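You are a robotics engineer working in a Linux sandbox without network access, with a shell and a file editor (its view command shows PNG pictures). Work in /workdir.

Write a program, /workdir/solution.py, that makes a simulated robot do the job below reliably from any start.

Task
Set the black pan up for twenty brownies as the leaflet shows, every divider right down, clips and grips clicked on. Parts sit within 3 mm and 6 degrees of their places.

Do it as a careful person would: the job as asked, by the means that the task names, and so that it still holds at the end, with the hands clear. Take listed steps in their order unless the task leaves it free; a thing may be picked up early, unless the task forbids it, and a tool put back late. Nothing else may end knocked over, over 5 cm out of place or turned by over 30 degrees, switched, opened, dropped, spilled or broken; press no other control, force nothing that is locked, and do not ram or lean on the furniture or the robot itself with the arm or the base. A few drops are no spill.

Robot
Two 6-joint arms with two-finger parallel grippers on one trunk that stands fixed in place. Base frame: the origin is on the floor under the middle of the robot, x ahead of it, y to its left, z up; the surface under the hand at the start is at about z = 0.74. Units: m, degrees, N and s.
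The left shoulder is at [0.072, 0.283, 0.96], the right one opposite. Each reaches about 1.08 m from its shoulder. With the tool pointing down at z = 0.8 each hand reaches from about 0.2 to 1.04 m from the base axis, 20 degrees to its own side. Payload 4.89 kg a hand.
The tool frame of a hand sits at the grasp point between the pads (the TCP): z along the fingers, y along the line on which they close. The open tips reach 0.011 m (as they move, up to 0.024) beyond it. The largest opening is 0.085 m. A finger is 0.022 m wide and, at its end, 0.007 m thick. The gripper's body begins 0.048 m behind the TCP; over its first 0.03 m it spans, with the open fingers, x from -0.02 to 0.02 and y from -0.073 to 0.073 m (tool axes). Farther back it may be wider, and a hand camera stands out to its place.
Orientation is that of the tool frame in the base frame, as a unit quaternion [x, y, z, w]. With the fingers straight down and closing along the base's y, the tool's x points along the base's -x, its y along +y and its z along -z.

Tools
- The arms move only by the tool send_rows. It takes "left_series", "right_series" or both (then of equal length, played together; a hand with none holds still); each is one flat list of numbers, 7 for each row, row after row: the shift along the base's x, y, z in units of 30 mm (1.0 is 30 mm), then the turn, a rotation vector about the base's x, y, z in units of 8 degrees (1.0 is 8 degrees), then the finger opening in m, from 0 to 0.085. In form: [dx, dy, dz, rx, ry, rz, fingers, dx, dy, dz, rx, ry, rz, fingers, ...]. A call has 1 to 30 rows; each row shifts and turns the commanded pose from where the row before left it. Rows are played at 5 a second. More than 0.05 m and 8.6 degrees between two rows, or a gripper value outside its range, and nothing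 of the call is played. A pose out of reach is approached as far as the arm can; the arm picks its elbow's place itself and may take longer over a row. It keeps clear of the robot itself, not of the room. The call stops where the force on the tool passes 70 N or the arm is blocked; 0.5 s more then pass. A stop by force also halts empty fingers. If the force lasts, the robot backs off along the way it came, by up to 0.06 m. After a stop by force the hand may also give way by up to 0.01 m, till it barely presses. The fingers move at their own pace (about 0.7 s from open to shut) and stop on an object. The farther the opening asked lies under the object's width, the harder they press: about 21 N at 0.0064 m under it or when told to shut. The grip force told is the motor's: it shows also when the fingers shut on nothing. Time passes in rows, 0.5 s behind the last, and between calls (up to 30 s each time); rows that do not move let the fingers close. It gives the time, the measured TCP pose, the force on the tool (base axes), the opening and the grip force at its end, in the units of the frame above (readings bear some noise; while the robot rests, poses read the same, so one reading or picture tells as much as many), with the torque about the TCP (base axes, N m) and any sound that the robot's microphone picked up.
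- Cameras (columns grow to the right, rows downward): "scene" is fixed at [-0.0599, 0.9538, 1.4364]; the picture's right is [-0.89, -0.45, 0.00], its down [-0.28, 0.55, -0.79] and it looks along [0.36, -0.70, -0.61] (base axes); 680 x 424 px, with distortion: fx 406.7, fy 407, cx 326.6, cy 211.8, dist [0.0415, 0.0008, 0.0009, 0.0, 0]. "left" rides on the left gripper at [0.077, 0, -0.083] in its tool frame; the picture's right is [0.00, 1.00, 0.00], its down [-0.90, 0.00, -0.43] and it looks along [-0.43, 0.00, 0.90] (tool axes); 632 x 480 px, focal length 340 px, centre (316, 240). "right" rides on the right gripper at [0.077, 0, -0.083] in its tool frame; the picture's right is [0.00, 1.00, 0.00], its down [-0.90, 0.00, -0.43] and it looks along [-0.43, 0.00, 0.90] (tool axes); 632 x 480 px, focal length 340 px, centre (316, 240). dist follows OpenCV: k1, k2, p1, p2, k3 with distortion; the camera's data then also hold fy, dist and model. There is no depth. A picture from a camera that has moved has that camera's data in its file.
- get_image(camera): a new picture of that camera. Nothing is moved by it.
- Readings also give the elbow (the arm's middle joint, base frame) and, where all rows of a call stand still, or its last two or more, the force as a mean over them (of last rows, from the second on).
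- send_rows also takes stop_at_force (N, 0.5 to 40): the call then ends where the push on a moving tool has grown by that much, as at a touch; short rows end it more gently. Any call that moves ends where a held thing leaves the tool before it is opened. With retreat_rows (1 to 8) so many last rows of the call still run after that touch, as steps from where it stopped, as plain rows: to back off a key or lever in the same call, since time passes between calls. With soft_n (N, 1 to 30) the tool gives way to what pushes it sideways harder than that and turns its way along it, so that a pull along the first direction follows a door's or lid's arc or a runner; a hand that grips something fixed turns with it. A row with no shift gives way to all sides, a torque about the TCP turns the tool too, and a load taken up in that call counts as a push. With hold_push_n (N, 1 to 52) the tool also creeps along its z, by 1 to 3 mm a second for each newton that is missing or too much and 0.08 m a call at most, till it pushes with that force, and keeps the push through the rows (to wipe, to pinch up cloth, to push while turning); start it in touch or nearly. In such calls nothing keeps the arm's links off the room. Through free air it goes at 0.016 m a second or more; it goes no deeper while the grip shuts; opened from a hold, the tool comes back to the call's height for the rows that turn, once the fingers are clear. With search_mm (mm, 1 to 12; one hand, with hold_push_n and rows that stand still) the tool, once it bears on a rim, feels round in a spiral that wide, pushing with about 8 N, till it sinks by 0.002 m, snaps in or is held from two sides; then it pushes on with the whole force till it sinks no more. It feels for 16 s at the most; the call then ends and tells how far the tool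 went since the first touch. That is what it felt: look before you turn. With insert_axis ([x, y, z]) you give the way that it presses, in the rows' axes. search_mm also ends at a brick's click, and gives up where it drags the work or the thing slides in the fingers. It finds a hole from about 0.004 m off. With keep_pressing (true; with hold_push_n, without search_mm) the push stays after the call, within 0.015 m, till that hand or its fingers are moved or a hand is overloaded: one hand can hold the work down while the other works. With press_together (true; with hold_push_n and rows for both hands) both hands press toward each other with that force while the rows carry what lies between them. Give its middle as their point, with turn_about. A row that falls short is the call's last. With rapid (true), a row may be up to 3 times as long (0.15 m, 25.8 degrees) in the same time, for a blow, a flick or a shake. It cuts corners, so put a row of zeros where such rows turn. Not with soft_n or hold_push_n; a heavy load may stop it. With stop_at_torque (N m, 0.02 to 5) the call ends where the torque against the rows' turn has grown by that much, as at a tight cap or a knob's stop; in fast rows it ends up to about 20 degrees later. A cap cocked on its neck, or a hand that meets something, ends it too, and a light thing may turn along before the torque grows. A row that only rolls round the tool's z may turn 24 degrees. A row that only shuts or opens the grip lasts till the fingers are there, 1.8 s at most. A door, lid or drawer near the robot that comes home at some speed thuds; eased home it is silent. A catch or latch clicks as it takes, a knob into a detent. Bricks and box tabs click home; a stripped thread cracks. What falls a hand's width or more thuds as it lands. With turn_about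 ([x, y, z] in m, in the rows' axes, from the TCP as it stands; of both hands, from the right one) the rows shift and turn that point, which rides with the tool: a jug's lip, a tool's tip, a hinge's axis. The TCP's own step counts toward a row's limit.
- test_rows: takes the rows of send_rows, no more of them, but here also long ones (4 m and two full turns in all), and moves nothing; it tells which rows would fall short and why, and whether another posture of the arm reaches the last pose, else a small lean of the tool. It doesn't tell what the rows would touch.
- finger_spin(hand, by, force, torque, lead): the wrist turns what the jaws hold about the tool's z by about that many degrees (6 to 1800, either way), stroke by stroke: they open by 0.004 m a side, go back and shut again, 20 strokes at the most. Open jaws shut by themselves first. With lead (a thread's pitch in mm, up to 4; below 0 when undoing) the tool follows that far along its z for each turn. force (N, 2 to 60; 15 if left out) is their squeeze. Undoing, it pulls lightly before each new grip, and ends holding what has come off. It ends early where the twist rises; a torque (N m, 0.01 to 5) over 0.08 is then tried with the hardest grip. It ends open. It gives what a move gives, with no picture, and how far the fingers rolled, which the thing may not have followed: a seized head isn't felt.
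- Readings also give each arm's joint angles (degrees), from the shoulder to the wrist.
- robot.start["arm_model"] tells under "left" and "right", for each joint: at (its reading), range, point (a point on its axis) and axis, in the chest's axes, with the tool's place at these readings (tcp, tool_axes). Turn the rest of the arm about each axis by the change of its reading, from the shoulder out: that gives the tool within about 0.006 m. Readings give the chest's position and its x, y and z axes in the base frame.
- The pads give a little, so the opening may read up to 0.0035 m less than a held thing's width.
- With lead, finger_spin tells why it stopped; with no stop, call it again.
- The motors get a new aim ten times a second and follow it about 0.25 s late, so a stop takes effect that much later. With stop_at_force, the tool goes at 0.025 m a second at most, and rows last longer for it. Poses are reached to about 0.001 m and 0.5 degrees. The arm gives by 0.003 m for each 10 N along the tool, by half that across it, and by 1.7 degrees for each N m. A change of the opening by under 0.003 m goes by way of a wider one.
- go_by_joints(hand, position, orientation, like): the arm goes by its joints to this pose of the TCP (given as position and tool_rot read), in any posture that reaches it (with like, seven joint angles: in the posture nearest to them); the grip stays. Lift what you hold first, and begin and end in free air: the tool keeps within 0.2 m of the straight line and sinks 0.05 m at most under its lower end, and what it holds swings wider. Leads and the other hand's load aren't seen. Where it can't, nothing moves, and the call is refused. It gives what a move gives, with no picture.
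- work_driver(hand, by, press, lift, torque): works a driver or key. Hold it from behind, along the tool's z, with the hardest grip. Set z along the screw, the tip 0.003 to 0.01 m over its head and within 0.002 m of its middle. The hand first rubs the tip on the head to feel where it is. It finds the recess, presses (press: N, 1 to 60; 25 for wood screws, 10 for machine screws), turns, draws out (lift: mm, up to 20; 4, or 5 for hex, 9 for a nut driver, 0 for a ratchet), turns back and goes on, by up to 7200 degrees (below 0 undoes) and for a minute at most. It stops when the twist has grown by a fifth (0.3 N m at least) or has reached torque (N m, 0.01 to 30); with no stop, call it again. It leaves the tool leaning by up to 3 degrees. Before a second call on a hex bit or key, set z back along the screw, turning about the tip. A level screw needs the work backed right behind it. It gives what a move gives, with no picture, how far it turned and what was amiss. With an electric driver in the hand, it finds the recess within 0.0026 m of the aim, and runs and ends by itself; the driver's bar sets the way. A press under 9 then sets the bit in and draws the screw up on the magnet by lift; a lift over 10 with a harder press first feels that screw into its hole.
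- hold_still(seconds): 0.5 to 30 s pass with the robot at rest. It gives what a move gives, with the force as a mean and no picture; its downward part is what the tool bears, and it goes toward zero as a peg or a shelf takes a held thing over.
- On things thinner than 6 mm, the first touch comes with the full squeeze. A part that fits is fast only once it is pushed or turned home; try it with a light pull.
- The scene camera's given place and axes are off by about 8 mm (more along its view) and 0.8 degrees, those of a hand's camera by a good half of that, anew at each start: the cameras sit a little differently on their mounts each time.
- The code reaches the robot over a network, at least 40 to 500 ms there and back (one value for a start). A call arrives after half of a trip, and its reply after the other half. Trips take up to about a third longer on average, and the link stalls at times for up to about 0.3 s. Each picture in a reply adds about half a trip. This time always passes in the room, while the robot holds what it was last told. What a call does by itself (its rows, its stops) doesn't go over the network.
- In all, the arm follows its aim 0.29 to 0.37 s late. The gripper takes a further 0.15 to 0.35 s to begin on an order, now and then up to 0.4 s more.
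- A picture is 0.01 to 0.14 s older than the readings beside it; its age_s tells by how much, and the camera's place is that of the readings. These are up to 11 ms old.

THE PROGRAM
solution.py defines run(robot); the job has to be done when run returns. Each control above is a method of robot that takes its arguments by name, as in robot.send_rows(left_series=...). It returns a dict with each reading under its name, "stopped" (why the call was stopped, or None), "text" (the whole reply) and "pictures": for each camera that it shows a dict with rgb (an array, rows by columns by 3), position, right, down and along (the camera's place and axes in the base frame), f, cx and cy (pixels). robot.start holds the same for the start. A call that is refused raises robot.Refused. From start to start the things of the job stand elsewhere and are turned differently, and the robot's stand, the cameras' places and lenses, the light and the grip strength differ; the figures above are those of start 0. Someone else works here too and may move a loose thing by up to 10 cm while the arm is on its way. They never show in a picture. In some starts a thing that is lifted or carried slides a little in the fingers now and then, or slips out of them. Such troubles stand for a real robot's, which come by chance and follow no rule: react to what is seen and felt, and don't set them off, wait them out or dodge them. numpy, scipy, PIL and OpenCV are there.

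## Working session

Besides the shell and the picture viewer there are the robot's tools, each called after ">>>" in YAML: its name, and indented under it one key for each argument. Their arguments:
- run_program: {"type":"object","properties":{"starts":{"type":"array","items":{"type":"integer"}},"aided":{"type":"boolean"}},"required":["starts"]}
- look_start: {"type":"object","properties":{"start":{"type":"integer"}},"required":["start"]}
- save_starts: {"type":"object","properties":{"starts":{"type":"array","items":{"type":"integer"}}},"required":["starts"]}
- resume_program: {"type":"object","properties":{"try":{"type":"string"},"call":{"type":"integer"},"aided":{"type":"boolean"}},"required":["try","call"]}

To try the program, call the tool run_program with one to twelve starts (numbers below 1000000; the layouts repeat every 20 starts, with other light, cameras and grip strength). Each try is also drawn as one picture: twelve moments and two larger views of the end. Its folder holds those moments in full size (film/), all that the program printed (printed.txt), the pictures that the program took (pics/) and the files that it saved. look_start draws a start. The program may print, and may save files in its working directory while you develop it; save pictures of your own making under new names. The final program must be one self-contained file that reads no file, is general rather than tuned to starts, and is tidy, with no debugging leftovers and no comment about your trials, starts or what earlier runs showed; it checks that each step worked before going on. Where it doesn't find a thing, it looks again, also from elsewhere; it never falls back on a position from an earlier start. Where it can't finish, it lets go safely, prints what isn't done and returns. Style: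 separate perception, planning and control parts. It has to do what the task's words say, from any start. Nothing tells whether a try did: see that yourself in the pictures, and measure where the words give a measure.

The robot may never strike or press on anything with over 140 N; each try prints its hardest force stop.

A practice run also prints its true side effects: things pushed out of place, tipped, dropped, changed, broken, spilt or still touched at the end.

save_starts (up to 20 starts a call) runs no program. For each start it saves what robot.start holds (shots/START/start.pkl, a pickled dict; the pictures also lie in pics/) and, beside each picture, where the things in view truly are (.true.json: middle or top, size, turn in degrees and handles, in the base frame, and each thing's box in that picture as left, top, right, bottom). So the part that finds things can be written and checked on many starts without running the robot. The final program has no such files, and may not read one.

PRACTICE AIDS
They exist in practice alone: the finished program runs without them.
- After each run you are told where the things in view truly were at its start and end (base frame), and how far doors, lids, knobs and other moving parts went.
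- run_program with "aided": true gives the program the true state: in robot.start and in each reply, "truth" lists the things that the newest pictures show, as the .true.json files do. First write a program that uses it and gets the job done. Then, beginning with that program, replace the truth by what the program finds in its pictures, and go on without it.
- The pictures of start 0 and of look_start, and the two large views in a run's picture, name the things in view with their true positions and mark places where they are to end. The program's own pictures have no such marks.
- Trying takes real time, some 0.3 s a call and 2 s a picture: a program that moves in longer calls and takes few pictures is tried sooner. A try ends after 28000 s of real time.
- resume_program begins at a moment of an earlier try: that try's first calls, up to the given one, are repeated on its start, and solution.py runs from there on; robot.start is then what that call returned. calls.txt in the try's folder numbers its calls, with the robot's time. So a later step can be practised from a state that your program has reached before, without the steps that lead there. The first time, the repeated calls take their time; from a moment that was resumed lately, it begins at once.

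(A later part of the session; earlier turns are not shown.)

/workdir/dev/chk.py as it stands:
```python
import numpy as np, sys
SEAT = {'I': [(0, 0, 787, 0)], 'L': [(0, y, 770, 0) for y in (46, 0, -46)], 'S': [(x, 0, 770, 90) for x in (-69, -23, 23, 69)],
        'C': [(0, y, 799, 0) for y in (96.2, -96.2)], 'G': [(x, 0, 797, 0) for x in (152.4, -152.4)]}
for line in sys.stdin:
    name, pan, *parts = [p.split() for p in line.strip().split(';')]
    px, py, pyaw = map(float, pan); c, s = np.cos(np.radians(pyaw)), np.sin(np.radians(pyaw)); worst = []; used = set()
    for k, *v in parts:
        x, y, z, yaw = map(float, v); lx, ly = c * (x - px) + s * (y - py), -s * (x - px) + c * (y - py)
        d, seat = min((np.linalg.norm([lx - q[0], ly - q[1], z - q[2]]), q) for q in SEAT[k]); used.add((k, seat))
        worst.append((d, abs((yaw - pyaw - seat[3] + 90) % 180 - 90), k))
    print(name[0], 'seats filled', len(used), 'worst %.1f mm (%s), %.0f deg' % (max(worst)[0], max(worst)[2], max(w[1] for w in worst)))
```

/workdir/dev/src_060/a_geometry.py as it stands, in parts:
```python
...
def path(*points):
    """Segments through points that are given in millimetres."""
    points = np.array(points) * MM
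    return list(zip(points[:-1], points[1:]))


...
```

>>> run_program:
  starts: [810,811,812,813,814,815,816,817,818,819,820,821]

```text
start 810: the program ran to its end; ended at 732 s after 449 calls; force stops 0; side effects: none; picture: runs/060_start810/film.png
truly, at the start (base frame, m): square-cornered baking pan middle [0.497, 0.207, 0.768], turned -91.0 degrees; lifting insert middle [0.484, 0.579, 0.78], turned -170.0 degrees; long divider middle [0.615, -0.153, 0.768], turned -83.0 degrees; long divider middle [0.648, -0.149, 0.768], turned -83.0 degrees; long divider middle [0.681, -0.145, 0.768], turned -83.0 degrees; short divider middle [0.484, -0.168, 0.768], turned -83.0 degrees; short divider middle [0.517, -0.164, 0.768], turned -83.0 degrees; short divider middle [0.55, -0.16, 0.768], turned -83.0 degrees; short divider middle [0.582, -0.157, 0.768], turned -83.0 degrees; rim clip middle [0.354, 0.266, 0.748], turned -110.0 degrees; handle grip middle [0.431, 0.423, 0.749], turned 96.0 degrees; rim clip middle [0.309, 0.162, 0.748], turned -17.0 degrees; handle grip middle [0.369, -0.059, 0.749], turned 143.0 degrees; strip holder middle [0.582, -0.157, 0.751], turned -83.0 degrees; leaflet middle [0.737, 0.237, 0.873], turned -87.0 degrees
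truly, at the end (base frame, m): square-cornered baking pan middle [0.496, 0.207, 0.768], turned -91.0 degrees; lifting insert middle [0.496, 0.207, 0.787], turned 89.0 degrees; long divider middle [0.542, 0.206, 0.77], turned -91.0 degrees; long divider middle [0.496, 0.207, 0.77], turned -91.0 degrees; long divider middle [0.45, 0.209, 0.77], turned -91.0 degrees; short divider middle [0.494, 0.138, 0.77], turned 179.0 degrees; short divider middle [0.496, 0.23, 0.77], turned 179.0 degrees; short divider middle [0.497, 0.276, 0.77], turned 179.0 degrees; short divider middle [0.495, 0.184, 0.77], turned 179.0 degrees; rim clip middle [0.4, 0.209, 0.799], turned -92.0 degrees; handle grip middle [0.5, 0.359, 0.797], turned 88.0 degrees; rim clip middle [0.592, 0.204, 0.799], turned -92.0 degrees; handle grip middle [0.492, 0.054, 0.797], turned 88.0 degrees
The pan is set up.

start 811: the program ran to its end; ended at 644 s after 436 calls; force stops 0; side effects: none; picture: runs/060_start811/film.png
truly, at the start (base frame, m): square-cornered baking pan middle [0.508, 0.161, 0.768], turned -89.0 degrees; lifting insert middle [0.445, 0.518, 0.78], turned -84.0 degrees; long divider middle [0.552, -0.143, 0.768], turned -97.0 degrees; long divider middle [0.585, -0.147, 0.768], turned -97.0 degrees; long divider middle [0.618, -0.151, 0.768], turned -97.0 degrees; short divider middle [0.421, -0.127, 0.768], turned -97.0 degrees; short divider middle [0.454, -0.131, 0.768], turned -97.0 degrees; short divider middle [0.486, -0.135, 0.768], turned -97.0 degrees; short divider middle [0.519, -0.139, 0.768], turned -97.0 degrees; rim clip middle [0.339, 0.252, 0.748], turned 160.0 degrees; handle grip middle [0.313, 0.342, 0.749], turned 85.0 degrees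; rim clip middle [0.333, 0.155, 0.748], turned 64.0 degrees; handle grip middle [0.347, -0.108, 0.749], turned 12.0 degrees; strip holder middle [0.519, -0.139, 0.751], turned -97.0 degrees; leaflet middle [0.773, 0.089, 0.873], turned -87.0 degrees
truly, at the end (base frame, m): square-cornered baking pan middle [0.507, 0.161, 0.768], turned -89.0 degrees; lifting insert middle [0.508, 0.16, 0.787], turned -89.0 degrees; long divider middle [0.462, 0.16, 0.77], turned -90.0 degrees; long divider middle [0.508, 0.16, 0.77], turned -89.0 degrees; long divider middle [0.554, 0.161, 0.77], turned -89.0 degrees; short divider middle [0.507, 0.183, 0.77], turned -179.0 degrees; short divider middle [0.508, 0.137, 0.77], turned -179.0 degrees; short divider middle [0.509, 0.091, 0.77], turned -179.0 degrees; short divider middle [0.508, 0.229, 0.77], turned -179.0 degrees; rim clip middle [0.603, 0.162, 0.799], turned 90.0 degrees; handle grip middle [0.506, 0.313, 0.797], turned 91.0 degrees; rim clip middle [0.411, 0.16, 0.799], turned 90.0 degrees; handle grip middle [0.509, 0.008, 0.797], turned -89.0 degrees
The pan is set up.

start 812: the program ran to its end; ended at 673 s after 449 calls; force stops 0; side effects: none; picture: runs/060_start812/film.png
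truly, at the start (base frame, m): square-cornered baking pan middle [0.561, 0.126, 0.768], turned -88.0 degrees; lifting insert middle [0.63, 0.59, 0.78], turned 130.0 degrees; long divider middle [0.607, -0.202, 0.768], turned -80.0 degrees; long divider middle [0.639, -0.196, 0.768], turned -80.0 degrees; long divider middle [0.672, -0.19, 0.768], turned -80.0 degrees; short divider middle [0.477, -0.225, 0.768], turned -80.0 degrees; short divider middle [0.509, -0.219, 0.768], turned -80.0 degrees; short divider middle [0.542, -0.213, 0.768], turned -80.0 degrees; short divider middle [0.574, -0.207, 0.768], turned -80.0 degrees; rim clip middle [0.406, 0.196, 0.748], turned -89.0 degrees; handle grip middle [0.387, 0.349, 0.749], turned -124.0 degrees; rim clip middle [0.376, 0.038, 0.748], turned 6.0 degrees; handle grip middle [0.361, -0.089, 0.749], turned 171.0 degrees; leaflet middle [0.81, 0.185, 0.873], turned -94.0 degrees; strip holder middle [0.574, -0.207, 0.751], turned -80.0 degrees
truly, at the end (base frame, m): square-cornered baking pan middle [0.56, 0.126, 0.768], turned -88.0 degrees; lifting insert middle [0.56, 0.125, 0.787], turned 92.0 degrees; long divider middle [0.515, 0.124, 0.77], turned -88.0 degrees; long divider middle [0.561, 0.125, 0.77], turned -88.0 degrees; long divider middle [0.607, 0.127, 0.77], turned -88.0 degrees; short divider middle [0.559, 0.194, 0.77], turned 2.0 degrees; short divider middle [0.56, 0.148, 0.77], turned 2.0 degrees; short divider middle [0.561, 0.102, 0.77], turned 2.0 degrees; short divider middle [0.563, 0.056, 0.77], turned 2.0 degrees; rim clip middle [0.464, 0.123, 0.799], turned -88.0 degrees; handle grip middle [0.556, 0.278, 0.797], turned -88.0 degrees; rim clip middle [0.656, 0.129, 0.799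], turned -88.0 degrees; handle grip middle [0.565, -0.027, 0.797], turned 92.0 degrees
The pan is set up.

start 813: the program ran to its end; ended at 685 s after 486 calls; force stops 0; side effects: none; picture: runs/060_start813/film.png
truly, at the start (base frame, m): square-cornered baking pan middle [0.516, 0.05, 0.768], turned -91.0 degrees; lifting insert middle [0.458, 0.436, 0.78], turned -17.0 degrees; long divider middle [0.566, -0.251, 0.768], turned -93.0 degrees; long divider middle [0.599, -0.253, 0.768], turned -93.0 degrees; long divider middle [0.631, -0.255, 0.768], turned -93.0 degrees; short divider middle [0.434, -0.243, 0.768], turned -93.0 degrees; short divider middle [0.467, -0.245, 0.768], turned -93.0 degrees; short divider middle [0.5, -0.247, 0.768], turned -93.0 degrees; short divider middle [0.533, -0.249, 0.768], turned -93.0 degrees; rim clip middle [0.342, 0.072, 0.748], turned 40.0 degrees; handle grip middle [0.342, 0.167, 0.749], turned -19.0 degrees; rim clip middle [0.323, -0.036, 0.748], turned -35.0 degrees; handle grip middle [0.306, -0.183, 0.749], turned 145.0 degrees; leaflet middle [0.784, 0.136, 0.873], turned -92.0 degrees; strip holder middle [0.533, -0.249, 0.751], turned -93.0 degrees
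truly, at the end (base frame, m): square-cornered baking pan middle [0.516, 0.05, 0.768], turned -91.0 degrees; lifting insert middle [0.516, 0.049, 0.787], turned -91.0 degrees; long divider middle [0.47, 0.05, 0.77], turned -91.0 degrees; long divider middle [0.516, 0.048, 0.77], turned -91.0 degrees; long divider middle [0.562, 0.048, 0.77], turned -91.0 degrees; short divider middle [0.517, 0.118, 0.77], turned 179.0 degrees; short divider middle [0.516, 0.026, 0.77], turned 179.0 degrees; short divider middle [0.516, -0.02, 0.77], turned 179.0 degrees; short divider middle [0.517, 0.072, 0.77], turned 179.0 degrees; rim clip middle [0.42, 0.051, 0.799], turned 89.0 degrees; handle grip middle [0.518, 0.202, 0.797], turned 89.0 degrees; rim clip middle [0.612, 0.048, 0.799], turned 90.0 degrees; handle grip middle [0.514, -0.103, 0.797], turned 89.0 degrees
Setback: the handle grip is not where it was
The pan is set up.

start 814: the program ran to its end; ended at 693 s after 470 calls; force stops 0; side effects: none; picture: runs/060_start814/film.png
truly, at the start (base frame, m): square-cornered baking pan middle [0.493, 0.145, 0.768], turned -86.0 degrees; lifting insert middle [0.486, 0.429, 0.78], turned 2.0 degrees; long divider middle [0.495, -0.277, 0.768], turned -115.0 degrees; long divider middle [0.525, -0.291, 0.768], turned -115.0 degrees; long divider middle [0.555, -0.305, 0.768], turned -115.0 degrees; short divider middle [0.375, -0.222, 0.768], turned -115.0 degrees; short divider middle [0.405, -0.236, 0.768], turned -115.0 degrees; short divider middle [0.435, -0.25, 0.768], turned -115.0 degrees; short divider middle [0.465, -0.264, 0.768], turned -115.0 degrees; rim clip middle [0.327, 0.143, 0.748], turned 143.0 degrees; handle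 grip middle [0.328, 0.243, 0.749], turned 20.0 degrees; rim clip middle [0.316, 0.013, 0.748], turned -14.0 degrees; handle grip middle [0.311, -0.085, 0.749], turned -87.0 degrees; strip holder middle [0.465, -0.264, 0.751], turned -115.0 degrees; leaflet middle [0.794, 0.083, 0.873], turned -91.0 degrees
truly, at the end (base frame, m): square-cornered baking pan middle [0.493, 0.145, 0.768], turned -86.0 degrees; lifting insert middle [0.493, 0.145, 0.787], turned -86.0 degrees; long divider middle [0.539, 0.148, 0.77], turned -86.0 degrees; long divider middle [0.493, 0.145, 0.77], turned -86.0 degrees; long divider middle [0.447, 0.141, 0.77], turned -86.0 degrees; short divider middle [0.488, 0.214, 0.77], turned -176.0 degrees; short divider middle [0.491, 0.168, 0.77], turned -176.0 degrees; short divider middle [0.494, 0.122, 0.77], turned -176.0 degrees; short divider middle [0.498, 0.076, 0.77], turned -176.0 degrees; rim clip middle [0.397, 0.138, 0.799], turned 94.0 degrees; handle grip middle [0.482, 0.297, 0.797], turned 94.0 degrees; rim clip middle [0.588, 0.152, 0.799], turned -85.0 degrees; handle grip middle [0.504, -0.007, 0.797], turned -86.0 degrees
Setback: the insert slipped out of the fingers
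The pan is set up.

start 815: the program ran to its end; ended at 773 s after 503 calls; force stops 0; side effects: none; picture: runs/060_start815/film.png
truly, at the start (base frame, m): square-cornered baking pan middle [0.471, 0.185, 0.768], turned -98.0 degrees; lifting insert middle [0.508, 0.542, 0.78], turned -101.0 degrees; long divider middle [0.467, -0.223, 0.768], turned -118.0 degrees; long divider middle [0.496, -0.239, 0.768], turned -118.0 degrees; long divider middle [0.525, -0.254, 0.768], turned -118.0 degrees; short divider middle [0.351, -0.16, 0.768], turned -118.0 degrees; short divider middle [0.38, -0.176, 0.768], turned -118.0 degrees; short divider middle [0.409, -0.191, 0.768], turned -118.0 degrees; short divider middle [0.438, -0.207, 0.768], turned -118.0 degrees; rim clip middle [0.301, 0.176, 0.748], turned 175.0 degrees; handle grip middle [0.282, 0.298, 0.749], turned -90.0 degrees; rim clip middle [0.261, 0.105, 0.748], turned -164.0 degrees; handle grip middle [0.251, -0.024, 0.749], turned -163.0 degrees; leaflet middle [0.725, 0.105, 0.873], turned -90.0 degrees; strip holder middle [0.438, -0.207, 0.751], turned -118.0 degrees
truly, at the end (base frame, m): square-cornered baking pan middle [0.47, 0.185, 0.768], turned -98.0 degrees; lifting insert middle [0.469, 0.185, 0.787], turned -98.0 degrees; long divider middle [0.423, 0.191, 0.77], turned -98.0 degrees; long divider middle [0.469, 0.185, 0.77], turned -98.0 degrees; long divider middle [0.515, 0.179, 0.77], turned -98.0 degrees; short divider middle [0.46, 0.117, 0.77], turned 172.0 degrees; short divider middle [0.466, 0.163, 0.77], turned 172.0 degrees; short divider middle [0.473, 0.208, 0.77], turned 172.0 degrees; short divider middle [0.479, 0.254, 0.77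], turned 172.0 degrees; rim clip middle [0.375, 0.199, 0.799], turned 82.0 degrees; handle grip middle [0.492, 0.336, 0.797], turned -98.0 degrees; rim clip middle [0.565, 0.172, 0.799], turned -98.0 degrees; handle grip middle [0.449, 0.034, 0.797], turned 82.0 degrees
Setback: the short divider slipped out of the fingers
The pan is set up.

start 816: the program ran to its end; ended at 828 s after 465 calls; force stops 0; side effects: none; picture: runs/060_start816/film.png
truly, at the start (base frame, m): square-cornered baking pan middle [0.486, 0.085, 0.768], turned -92.0 degrees; lifting insert middle [0.469, 0.523, 0.78], turned -126.0 degrees; long divider middle [0.433, -0.231, 0.768], turned -72.0 degrees; long divider middle [0.464, -0.221, 0.768], turned -72.0 degrees; long divider middle [0.496, -0.211, 0.768], turned -72.0 degrees; short divider middle [0.307, -0.271, 0.768], turned -72.0 degrees; short divider middle [0.338, -0.261, 0.768], turned -72.0 degrees; short divider middle [0.37, -0.251, 0.768], turned -72.0 degrees; short divider middle [0.401, -0.241, 0.768], turned -72.0 degrees; rim clip middle [0.257, 0.181, 0.748], turned -2.0 degrees; handle grip middle [0.321, 0.267, 0.749], turned -20.0 degrees; rim clip middle [0.257, 0.008, 0.748], turned 44.0 degrees; handle grip middle [0.261, -0.084, 0.749], turned 109.0 degrees; leaflet middle [0.723, 0.124, 0.873], turned -96.0 degrees; strip holder middle [0.401, -0.241, 0.751], turned -72.0 degrees
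truly, at the end (base frame, m): square-cornered baking pan middle [0.485, 0.085, 0.768], turned -92.0 degrees; lifting insert middle [0.486, 0.085, 0.787], turned -92.0 degrees; long divider middle [0.532, 0.083, 0.77], turned -92.0 degrees; long divider middle [0.486, 0.085, 0.77], turned -92.0 degrees; long divider middle [0.44, 0.086, 0.77], turned -92.0 degrees; short divider middle [0.488, 0.154, 0.77], turned -2.0 degrees; short divider middle [0.487, 0.108, 0.77], turned -2.0 degrees; short divider middle [0.485, 0.061, 0.77], turned -2.0 degrees; short divider middle [0.484, 0.016, 0.77], turned -2.0 degrees; rim clip middle [0.581, 0.082, 0.799], turned -92.0 degrees; handle grip middle [0.49, 0.237, 0.797], turned -92.0 degrees; rim clip middle [0.389, 0.088, 0.799], turned 88.0 degrees; handle grip middle [0.48, -0.067, 0.797], turned 88.0 degrees
Setback: the insert slipped out of the fingers
The pan is set up.

start 817: the program ran to its end; ended at 731 s after 477 calls; force stops 0; side effects: none; picture: runs/060_start817/film.png
truly, at the start (base frame, m): square-cornered baking pan middle [0.573, 0.08, 0.768], turned -92.0 degrees; lifting insert middle [0.545, 0.437, 0.78], turned -117.0 degrees; long divider middle [0.59, -0.271, 0.768], turned -119.0 degrees; long divider middle [0.619, -0.287, 0.768], turned -119.0 degrees; long divider middle [0.648, -0.303, 0.768], turned -119.0 degrees; short divider middle [0.474, -0.208, 0.768], turned -119.0 degrees; short divider middle [0.503, -0.223, 0.768], turned -119.0 degrees; short divider middle [0.532, -0.239, 0.768], turned -119.0 degrees; short divider middle [0.561, -0.255, 0.768], turned -119.0 degrees; rim clip middle [0.438, 0.192, 0.748], turned -82.0 degrees; handle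 grip middle [0.331, 0.33, 0.749], turned 25.0 degrees; rim clip middle [0.401, 0.037, 0.748], turned 55.0 degrees; handle grip middle [0.383, -0.04, 0.749], turned -70.0 degrees; strip holder middle [0.561, -0.255, 0.751], turned -119.0 degrees; leaflet middle [0.839, 0.137, 0.873], turned -94.0 degrees
truly, at the end (base frame, m): square-cornered baking pan middle [0.573, 0.08, 0.768], turned -92.0 degrees; lifting insert middle [0.574, 0.08, 0.787], turned -92.0 degrees; long divider middle [0.528, 0.081, 0.77], turned -92.0 degrees; long divider middle [0.574, 0.081, 0.77], turned -92.0 degrees; long divider middle [0.62, 0.079, 0.77], turned -92.0 degrees; short divider middle [0.571, 0.011, 0.77], turned 179.0 degrees; short divider middle [0.573, 0.057, 0.77], turned 179.0 degrees; short divider middle [0.575, 0.103, 0.77], turned 179.0 degrees; short divider middle [0.576, 0.149, 0.77], turned 178.0 degrees; rim clip middle [0.669, 0.077, 0.799], turned -91.0 degrees; handle grip middle [0.578, 0.232, 0.797], turned 88.0 degrees; rim clip middle [0.477, 0.083, 0.799], turned 88.0 degrees; handle grip middle [0.568, -0.073, 0.797], turned -92.0 degrees
Setback: the short divider slipped out of the fingers
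The pan is set up.

start 818: the program ran to its end; ended at 763 s after 429 calls; force stops 0; side effects: none; picture: runs/060_start818/film.png
truly, at the start (base frame, m): square-cornered baking pan middle [0.55, 0.154, 0.768], turned -95.0 degrees; lifting insert middle [0.499, 0.533, 0.78], turned 65.0 degrees; long divider middle [0.617, -0.193, 0.768], turned -82.0 degrees; long divider middle [0.649, -0.188, 0.768], turned -82.0 degrees; long divider middle [0.682, -0.183, 0.768], turned -82.0 degrees; short divider middle [0.486, -0.212, 0.768], turned -82.0 degrees; short divider middle [0.519, -0.207, 0.768], turned -82.0 degrees; short divider middle [0.551, -0.202, 0.768], turned -82.0 degrees; short divider middle [0.584, -0.198, 0.768], turned -82.0 degrees; rim clip middle [0.361, 0.225, 0.748], turned -118.0 degrees; handle grip middle [0.354, 0.297, 0.749], turned -91.0 degrees; rim clip middle [0.356, 0.123, 0.748], turned 93.0 degrees; handle grip middle [0.334, -0.049, 0.749], turned -28.0 degrees; strip holder middle [0.584, -0.198, 0.751], turned -82.0 degrees; leaflet middle [0.831, 0.218, 0.873], turned -96.0 degrees
truly, at the end (base frame, m): square-cornered baking pan middle [0.55, 0.154, 0.768], turned -95.0 degrees; lifting insert middle [0.551, 0.154, 0.787], turned 85.0 degrees; long divider middle [0.505, 0.158, 0.77], turned -95.0 degrees; long divider middle [0.551, 0.155, 0.77], turned -95.0 degrees; long divider middle [0.597, 0.151, 0.77], turned -95.0 degrees; short divider middle [0.557, 0.223, 0.77], turned 176.0 degrees; short divider middle [0.553, 0.178, 0.77], turned 176.0 degrees; short divider middle [0.549, 0.131, 0.77], turned 176.0 degrees; short divider middle [0.546, 0.086, 0.77], turned 176.0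 degrees; rim clip middle [0.646, 0.146, 0.799], turned -94.0 degrees; handle grip middle [0.562, 0.306, 0.797], turned -94.0 degrees; rim clip middle [0.454, 0.162, 0.799], turned 86.0 degrees; handle grip middle [0.538, 0.002, 0.797], turned -95.0 degrees
The pan is set up.

start 819: the program ran to its end; ended at 639 s after 437 calls; force stops 0; side effects: none; picture: runs/060_start819/film.png
truly, at the start (base frame, m): square-cornered baking pan middle [0.464, 0.176, 0.768], turned -101.0 degrees; lifting insert middle [0.439, 0.554, 0.78], turned 39.0 degrees; long divider middle [0.48, -0.195, 0.768], turned -74.0 degrees; long divider middle [0.512, -0.186, 0.768], turned -74.0 degrees; long divider middle [0.544, -0.177, 0.768], turned -74.0 degrees; short divider middle [0.353, -0.23, 0.768], turned -74.0 degrees; short divider middle [0.385, -0.222, 0.768], turned -74.0 degrees; short divider middle [0.417, -0.213, 0.768], turned -74.0 degrees; short divider middle [0.449, -0.204, 0.768], turned -74.0 degrees; rim clip middle [0.249, 0.247, 0.748], turned -96.0 degrees; handle grip middle [0.29, 0.343, 0.749], turned -166.0 degrees; rim clip middle [0.258, 0.062, 0.748], turned 138.0 degrees; handle grip middle [0.259, -0.033, 0.749], turned 9.0 degrees; leaflet middle [0.724, 0.125, 0.873], turned -95.0 degrees; strip holder middle [0.449, -0.204, 0.751], turned -74.0 degrees
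truly, at the end (base frame, m): square-cornered baking pan middle [0.464, 0.176, 0.768], turned -102.0 degrees; lifting insert middle [0.464, 0.176, 0.787], turned 78.0 degrees; long divider middle [0.509, 0.166, 0.77], turned 78.0 degrees; long divider middle [0.419, 0.185, 0.77], turned 78.0 degrees; long divider middle [0.464, 0.176, 0.77], turned 78.0 degrees; short divider middle [0.478, 0.244, 0.77], turned -12.0 degrees; short divider middle [0.469, 0.198, 0.77], turned -12.0 degrees; short divider middle [0.46, 0.153, 0.77], turned -12.0 degrees; short divider middle [0.45, 0.108, 0.77], turned -12.0 degrees; rim clip middle [0.37, 0.195, 0.799], turned -102.0 degrees; handle grip middle [0.494, 0.325, 0.797], turned -101.0 degrees; rim clip middle [0.558, 0.157, 0.799], turned 78.0 degrees; handle grip middle [0.433, 0.026, 0.797], turned -102.0 degrees
The pan is set up.

start 820: the program ran to its end; ended at 676 s after 434 calls; force stops 0; side effects: none; picture: runs/060_start820/film.png
truly, at the start (base frame, m): square-cornered baking pan middle [0.481, 0.126, 0.768], turned -94.0 degrees; lifting insert middle [0.419, 0.584, 0.78], turned 31.0 degrees; long divider middle [0.437, -0.198, 0.768], turned -77.0 degrees; long divider middle [0.469, -0.19, 0.768], turned -77.0 degrees; long divider middle [0.501, -0.183, 0.768], turned -77.0 degrees; short divider middle [0.309, -0.229, 0.768], turned -77.0 degrees; short divider middle [0.341, -0.221, 0.768], turned -77.0 degrees; short divider middle [0.373, -0.213, 0.768], turned -77.0 degrees; short divider middle [0.405, -0.206, 0.768], turned -77.0 degrees; rim clip middle [0.288, 0.225, 0.748], turned -68.0 degrees; handle grip middle [0.318, 0.314, 0.749], turned 180.0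 degrees; rim clip middle [0.316, 0.146, 0.748], turned -156.0 degrees; handle grip middle [0.307, -0.037, 0.749], turned -134.0 degrees; leaflet middle [0.736, 0.079, 0.873], turned -92.0 degrees; strip holder middle [0.405, -0.206, 0.751], turned -77.0 degrees
truly, at the end (base frame, m): square-cornered baking pan middle [0.48, 0.126, 0.768], turned -94.0 degrees; lifting insert middle [0.481, 0.125, 0.787], turned -94.0 degrees; long divider middle [0.435, 0.129, 0.77], turned -94.0 degrees; long divider middle [0.481, 0.126, 0.77], turned -94.0 degrees; long divider middle [0.527, 0.122, 0.77], turned -94.0 degrees; short divider middle [0.475, 0.056, 0.77], turned -5.0 degrees; short divider middle [0.479, 0.103, 0.77], turned -5.0 degrees; short divider middle [0.482, 0.148, 0.77], turned -4.0 degrees; short divider middle [0.486, 0.194, 0.77], turned -5.0 degrees; rim clip middle [0.576, 0.119, 0.799], turned -94.0 degrees; handle grip middle [0.492, 0.278, 0.797], turned -95.0 degrees; rim clip middle [0.385, 0.133, 0.799], turned -94.0 degrees; handle grip middle [0.469, -0.026, 0.797], turned -94.0 degrees
The pan is set up.

start 821: the program ran to its end; ended at 751 s after 431 calls; force stops 0; side effects: none; picture: runs/060_start821/film.png
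truly, at the start (base frame, m): square-cornered baking pan middle [0.466, 0.176, 0.768], turned -94.0 degrees; lifting insert middle [0.488, 0.582, 0.78], turned -36.0 degrees; long divider middle [0.533, -0.164, 0.768], turned -107.0 degrees; long divider middle [0.565, -0.174, 0.768], turned -107.0 degrees; long divider middle [0.596, -0.183, 0.768], turned -107.0 degrees; short divider middle [0.407, -0.126, 0.768], turned -107.0 degrees; short divider middle [0.438, -0.136, 0.768], turned -107.0 degrees; short divider middle [0.47, -0.145, 0.768], turned -107.0 degrees; short divider middle [0.502, -0.155, 0.768], turned -107.0 degrees; rim clip middle [0.271, 0.245, 0.748], turned -180.0 degrees; handle grip middle [0.286, 0.324, 0.749], turned -151.0 degrees; rim clip middle [0.224, 0.107, 0.748], turned 126.0 degrees; handle grip middle [0.253, 0.009, 0.749], turned 92.0 degrees; leaflet middle [0.734, 0.206, 0.873], turned -87.0 degrees; strip holder middle [0.502, -0.155, 0.751], turned -107.0 degrees
truly, at the end (base frame, m): square-cornered baking pan middle [0.466, 0.176, 0.768], turned -94.0 degrees; lifting insert middle [0.466, 0.176, 0.787], turned -94.0 degrees; long divider middle [0.42, 0.18, 0.77], turned -94.0 degrees; long divider middle [0.466, 0.176, 0.77], turned -94.0 degrees; long divider middle [0.512, 0.172, 0.77], turned -94.0 degrees; short divider middle [0.461, 0.107, 0.77], turned 175.0 degrees; short divider middle [0.465, 0.153, 0.77], turned 175.0 degrees; short divider middle [0.468, 0.199, 0.77], turned 175.0 degrees; short divider middle [0.471, 0.244, 0.77], turned 175.0 degrees; rim clip middle [0.37, 0.183, 0.799], turned 86.0 degrees; handle grip middle [0.477, 0.328, 0.797], turned -95.0 degrees; rim clip middle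 [0.562, 0.168, 0.799], turned 86.0 degrees; handle grip middle [0.455, 0.024, 0.797], turned 86.0 degrees
The pan is set up.
```

```bash
cd /workdir; cmp solution.py dev/sol_060.py && cmp solution.py runs/060_start821/solution.py && echo "solution.py is the tested file"; python3 dev/chk.py <<'EOF'
810;496 207 -91;I 496 207 787 89;L 542 206 770 -91;L 496 207 770 -91;L 450 209 770 -91;S 494 138 770 179;S 496 230 770 179;S 497 276 770 179;S 495 184 770 179;C 400 209 799 -92;G 500 359 797 88;C 592 204 799 -92;G 492 54 797 88
811;507 161 -89;I 508 160 787 -89;L 462 160 770 -90;L 508 160 770 -89;L 554 161 770 -89;S 507 183 770 -179;S 508 137 770 -179;S 509 91 770 -179;S 508 229 770 -179;C 603 162 799 90;G 506 313 797 91;C 411 160 799 90;G 509 8 797 -89
812;560 126 -88;I 560 125 787 92;L 515 124 770 -88;L 561 125 770 -88;L 607 127 770 -88;S 559 194 770 2;S 560 148 770 2;S 561 102 770 2;S 563 56 770 2;C 464 123 799 -88;G 556 278 797 -88;C 656 129 799 -88;G 565 -27 797 92
813;516 50 -91;I 516 49 787 -91;L 470 50 770 -91;L 516 48 770 -91;L 562 48 770 -91;S 517 118 770 179;S 516 26 770 179;S 516 -20 770 179;S 517 72 770 179;C 420 51 799 89;G 518 202 797 89;C 612 48 799 90;G 514 -103 797 89
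814;493 145 -86;I 493 145 787 -86;L 539 148 770 -86;L 493 145 770 -86;L 447 141 770 -86;S 488 214 770 -176;S 491 168 770 -176;S 494 122 770 -176;S 498 76 770 -176;C 397 138 799 94;G 482 297 797 94;C 588 152 799 -85;G 504 -7 797 -86
815;470 185 -98;I 469 185 787 -98;L 423 191 770 -98;L 469 185 770 -98;L 515 179 770 -98;S 460 117 770 172;S 466 163 770 172;S 473 208 770 172;S 479 254 770 172;C 375 199 799 82;G 492 336 797 -98;C 565 172 799 -98;G 449 34 797 82
816;485 85 -92;I 486 85 787 -92;L 532 83 770 -92;L 486 85 770 -92;L 440 86 770 -92;S 488 154 770 -2;S 487 108 770 -2;S 485 61 770 -2;S 484 16 770 -2;C 581 82 799 -92;G 490 237 797 -92;C 389 88 799 88;G 480 -67 797 88
817;573 80 -92;I 574 80 787 -92;L 528 81 770 -92;L 574 81 770 -92;L 620 79 770 -92;S 571 11 770 179;S 573 57 770 179;S 575 103 770 179;S 576 149 770 178;C 669 77 799 -91;G 578 232 797 88;C 477 83 799 88;G 568 -73 797 -92
818;550 154 -95;I 551 154 787 85;L 505 158 770 -95;L 551 155 770 -95;L 597 151 770 -95;S 557 223 770 176;S 553 178 770 176;S 549 131 770 176;S 546 86 770 176;C 646 146 799 -94;G 562 306 797 -94;C 454 162 799 86;G 538 2 797 -95
819;464 176 -102;I 464 176 787 78;L 509 166 770 78;L 419 185 770 78;L 464 176 770 78;S 478 244 770 -12;S 469 198 770 -12;S 460 153 770 -12;S 450 108 770 -12;C 370 195 799 -102;G 494 325 797 -101;C 558 157 799 78;G 433 26 797 -102
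820;480 126 -94;I 481 125 787 -94;L 435 129 770 -94;L 481 126 770 -94;L 527 122 770 -94;S 475 56 770 -5;S 479 103 770 -5;S 482 148 770 -4;S 486 194 770 -5;C 576 119 799 -94;G 492 278 797 -95;C 385 133 799 -94;G 469 -26 797 -94
821;466 176 -94;I 466 176 787 -94;L 420 180 770 -94;L 466 176 770 -94;L 512 172 770 -94;S 461 107 770 175;S 465 153 770 175;S 468 199 770 175;S 471 244 770 175;C 370 183 799 86;G 477 328 797 -95;C 562 168 799 86;G 455 24 797 86
EOF
grep -c "slipped" runs/060_*/printed.txt
```

```text
solution.py is the tested file
810 seats filled 12 worst 1.5 mm (G), 1 deg
811 seats filled 12 worst 2.4 mm (S), 1 deg
812 seats filled 12 worst 1.7 mm (S), 0 deg
813 seats filled 12 worst 2.0 mm (L), 1 deg
814 seats filled 12 worst 1.0 mm (C), 1 deg
815 seats filled 12 worst 1.5 mm (L), 0 deg
816 seats filled 12 worst 1.4 mm (S), 0 deg
817 seats filled 12 worst 1.4 mm (L), 1 deg
818 seats filled 12 worst 2.1 mm (S), 1 deg
819 seats filled 12 worst 1.7 mm (G), 1 deg
820 seats filled 12 worst 1.4 mm (S), 1 deg
821 seats filled 12 worst 1.3 mm (C), 1 deg
runs/060_start810/printed.txt:0
runs/060_start811/printed.txt:0
runs/060_start812/printed.txt:0
runs/060_start813/printed.txt:0
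runs/060_start814/printed.txt:1
runs/060_start815/printed.txt:1
runs/060_start816/printed.txt:1
runs/060_start817/printed.txt:1
runs/060_start818/printed.txt:0
runs/060_start819/printed.txt:0
runs/060_start820/printed.txt:0
runs/060_start821/printed.txt:0
```

View /workdir/runs/060_start816/film.png

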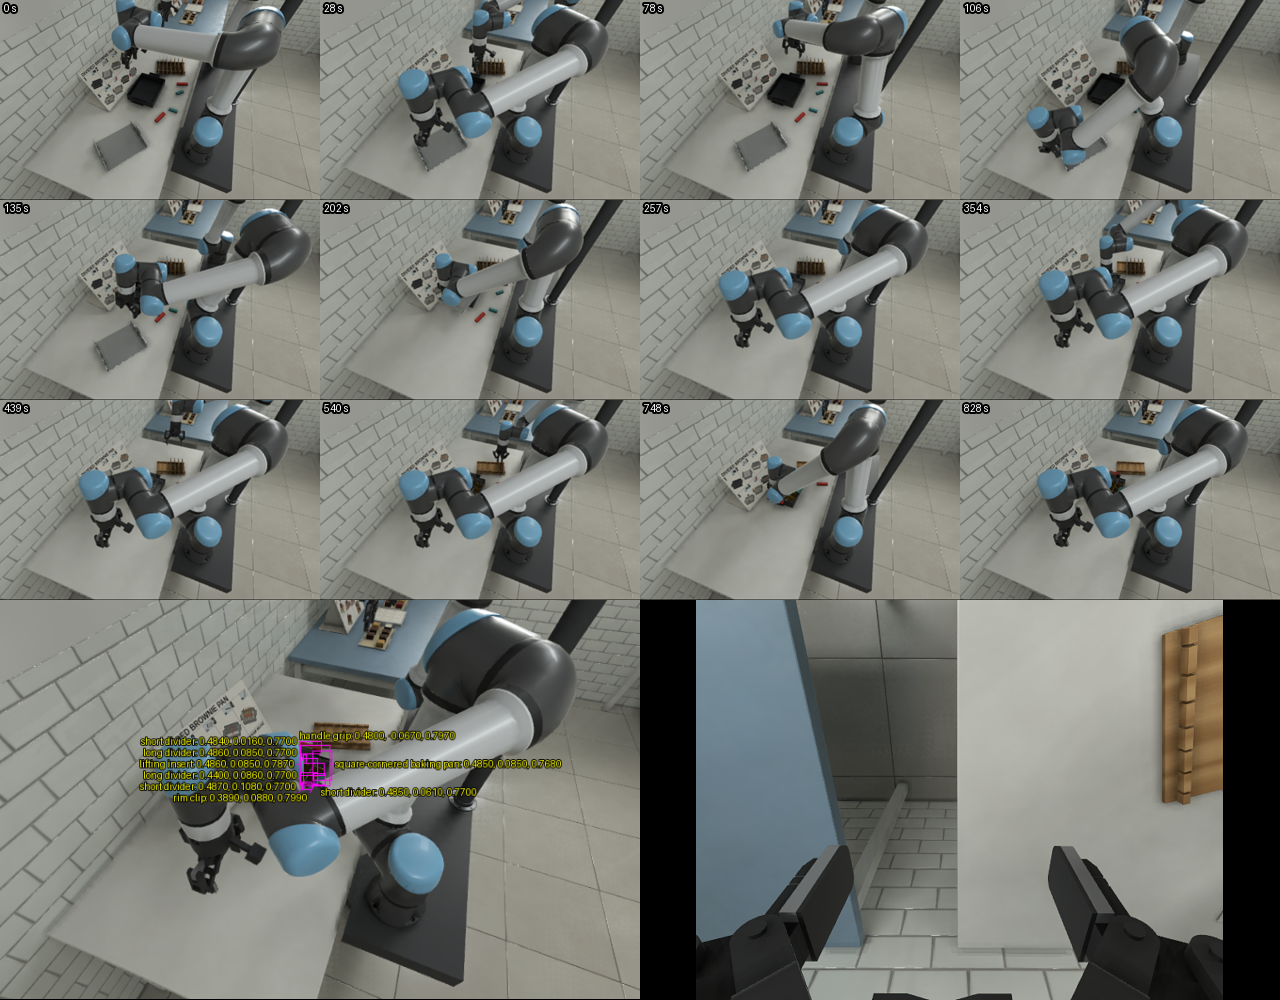

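```bash
cd /workdir; python3 - <<'EOF'
import cv2,glob,numpy as np,os
ims=[]
for s in range(810,822):
    fs=[f for f in glob.glob('runs/060_start%d/pics/*.png'%s) if 'scene' not in f]
    f=max(fs,key=lambda f:int(os.path.basename(f).split('_')[0]))
    im=cv2.imread(f)[::-1,::-1]; im=(255*(im/255.)**0.75).astype(np.uint8)[60:420,76:556].copy()
    cv2.putText(im,str(s),(215,18),0,0.6,(255,0,0),2); ims.append(im)
cv2.imwrite('dev/v.png',np.vstack([np.hstack(ims[i:i+4]) for i in range(0,12,4)]))
EOF
```

```text
(no output)
```

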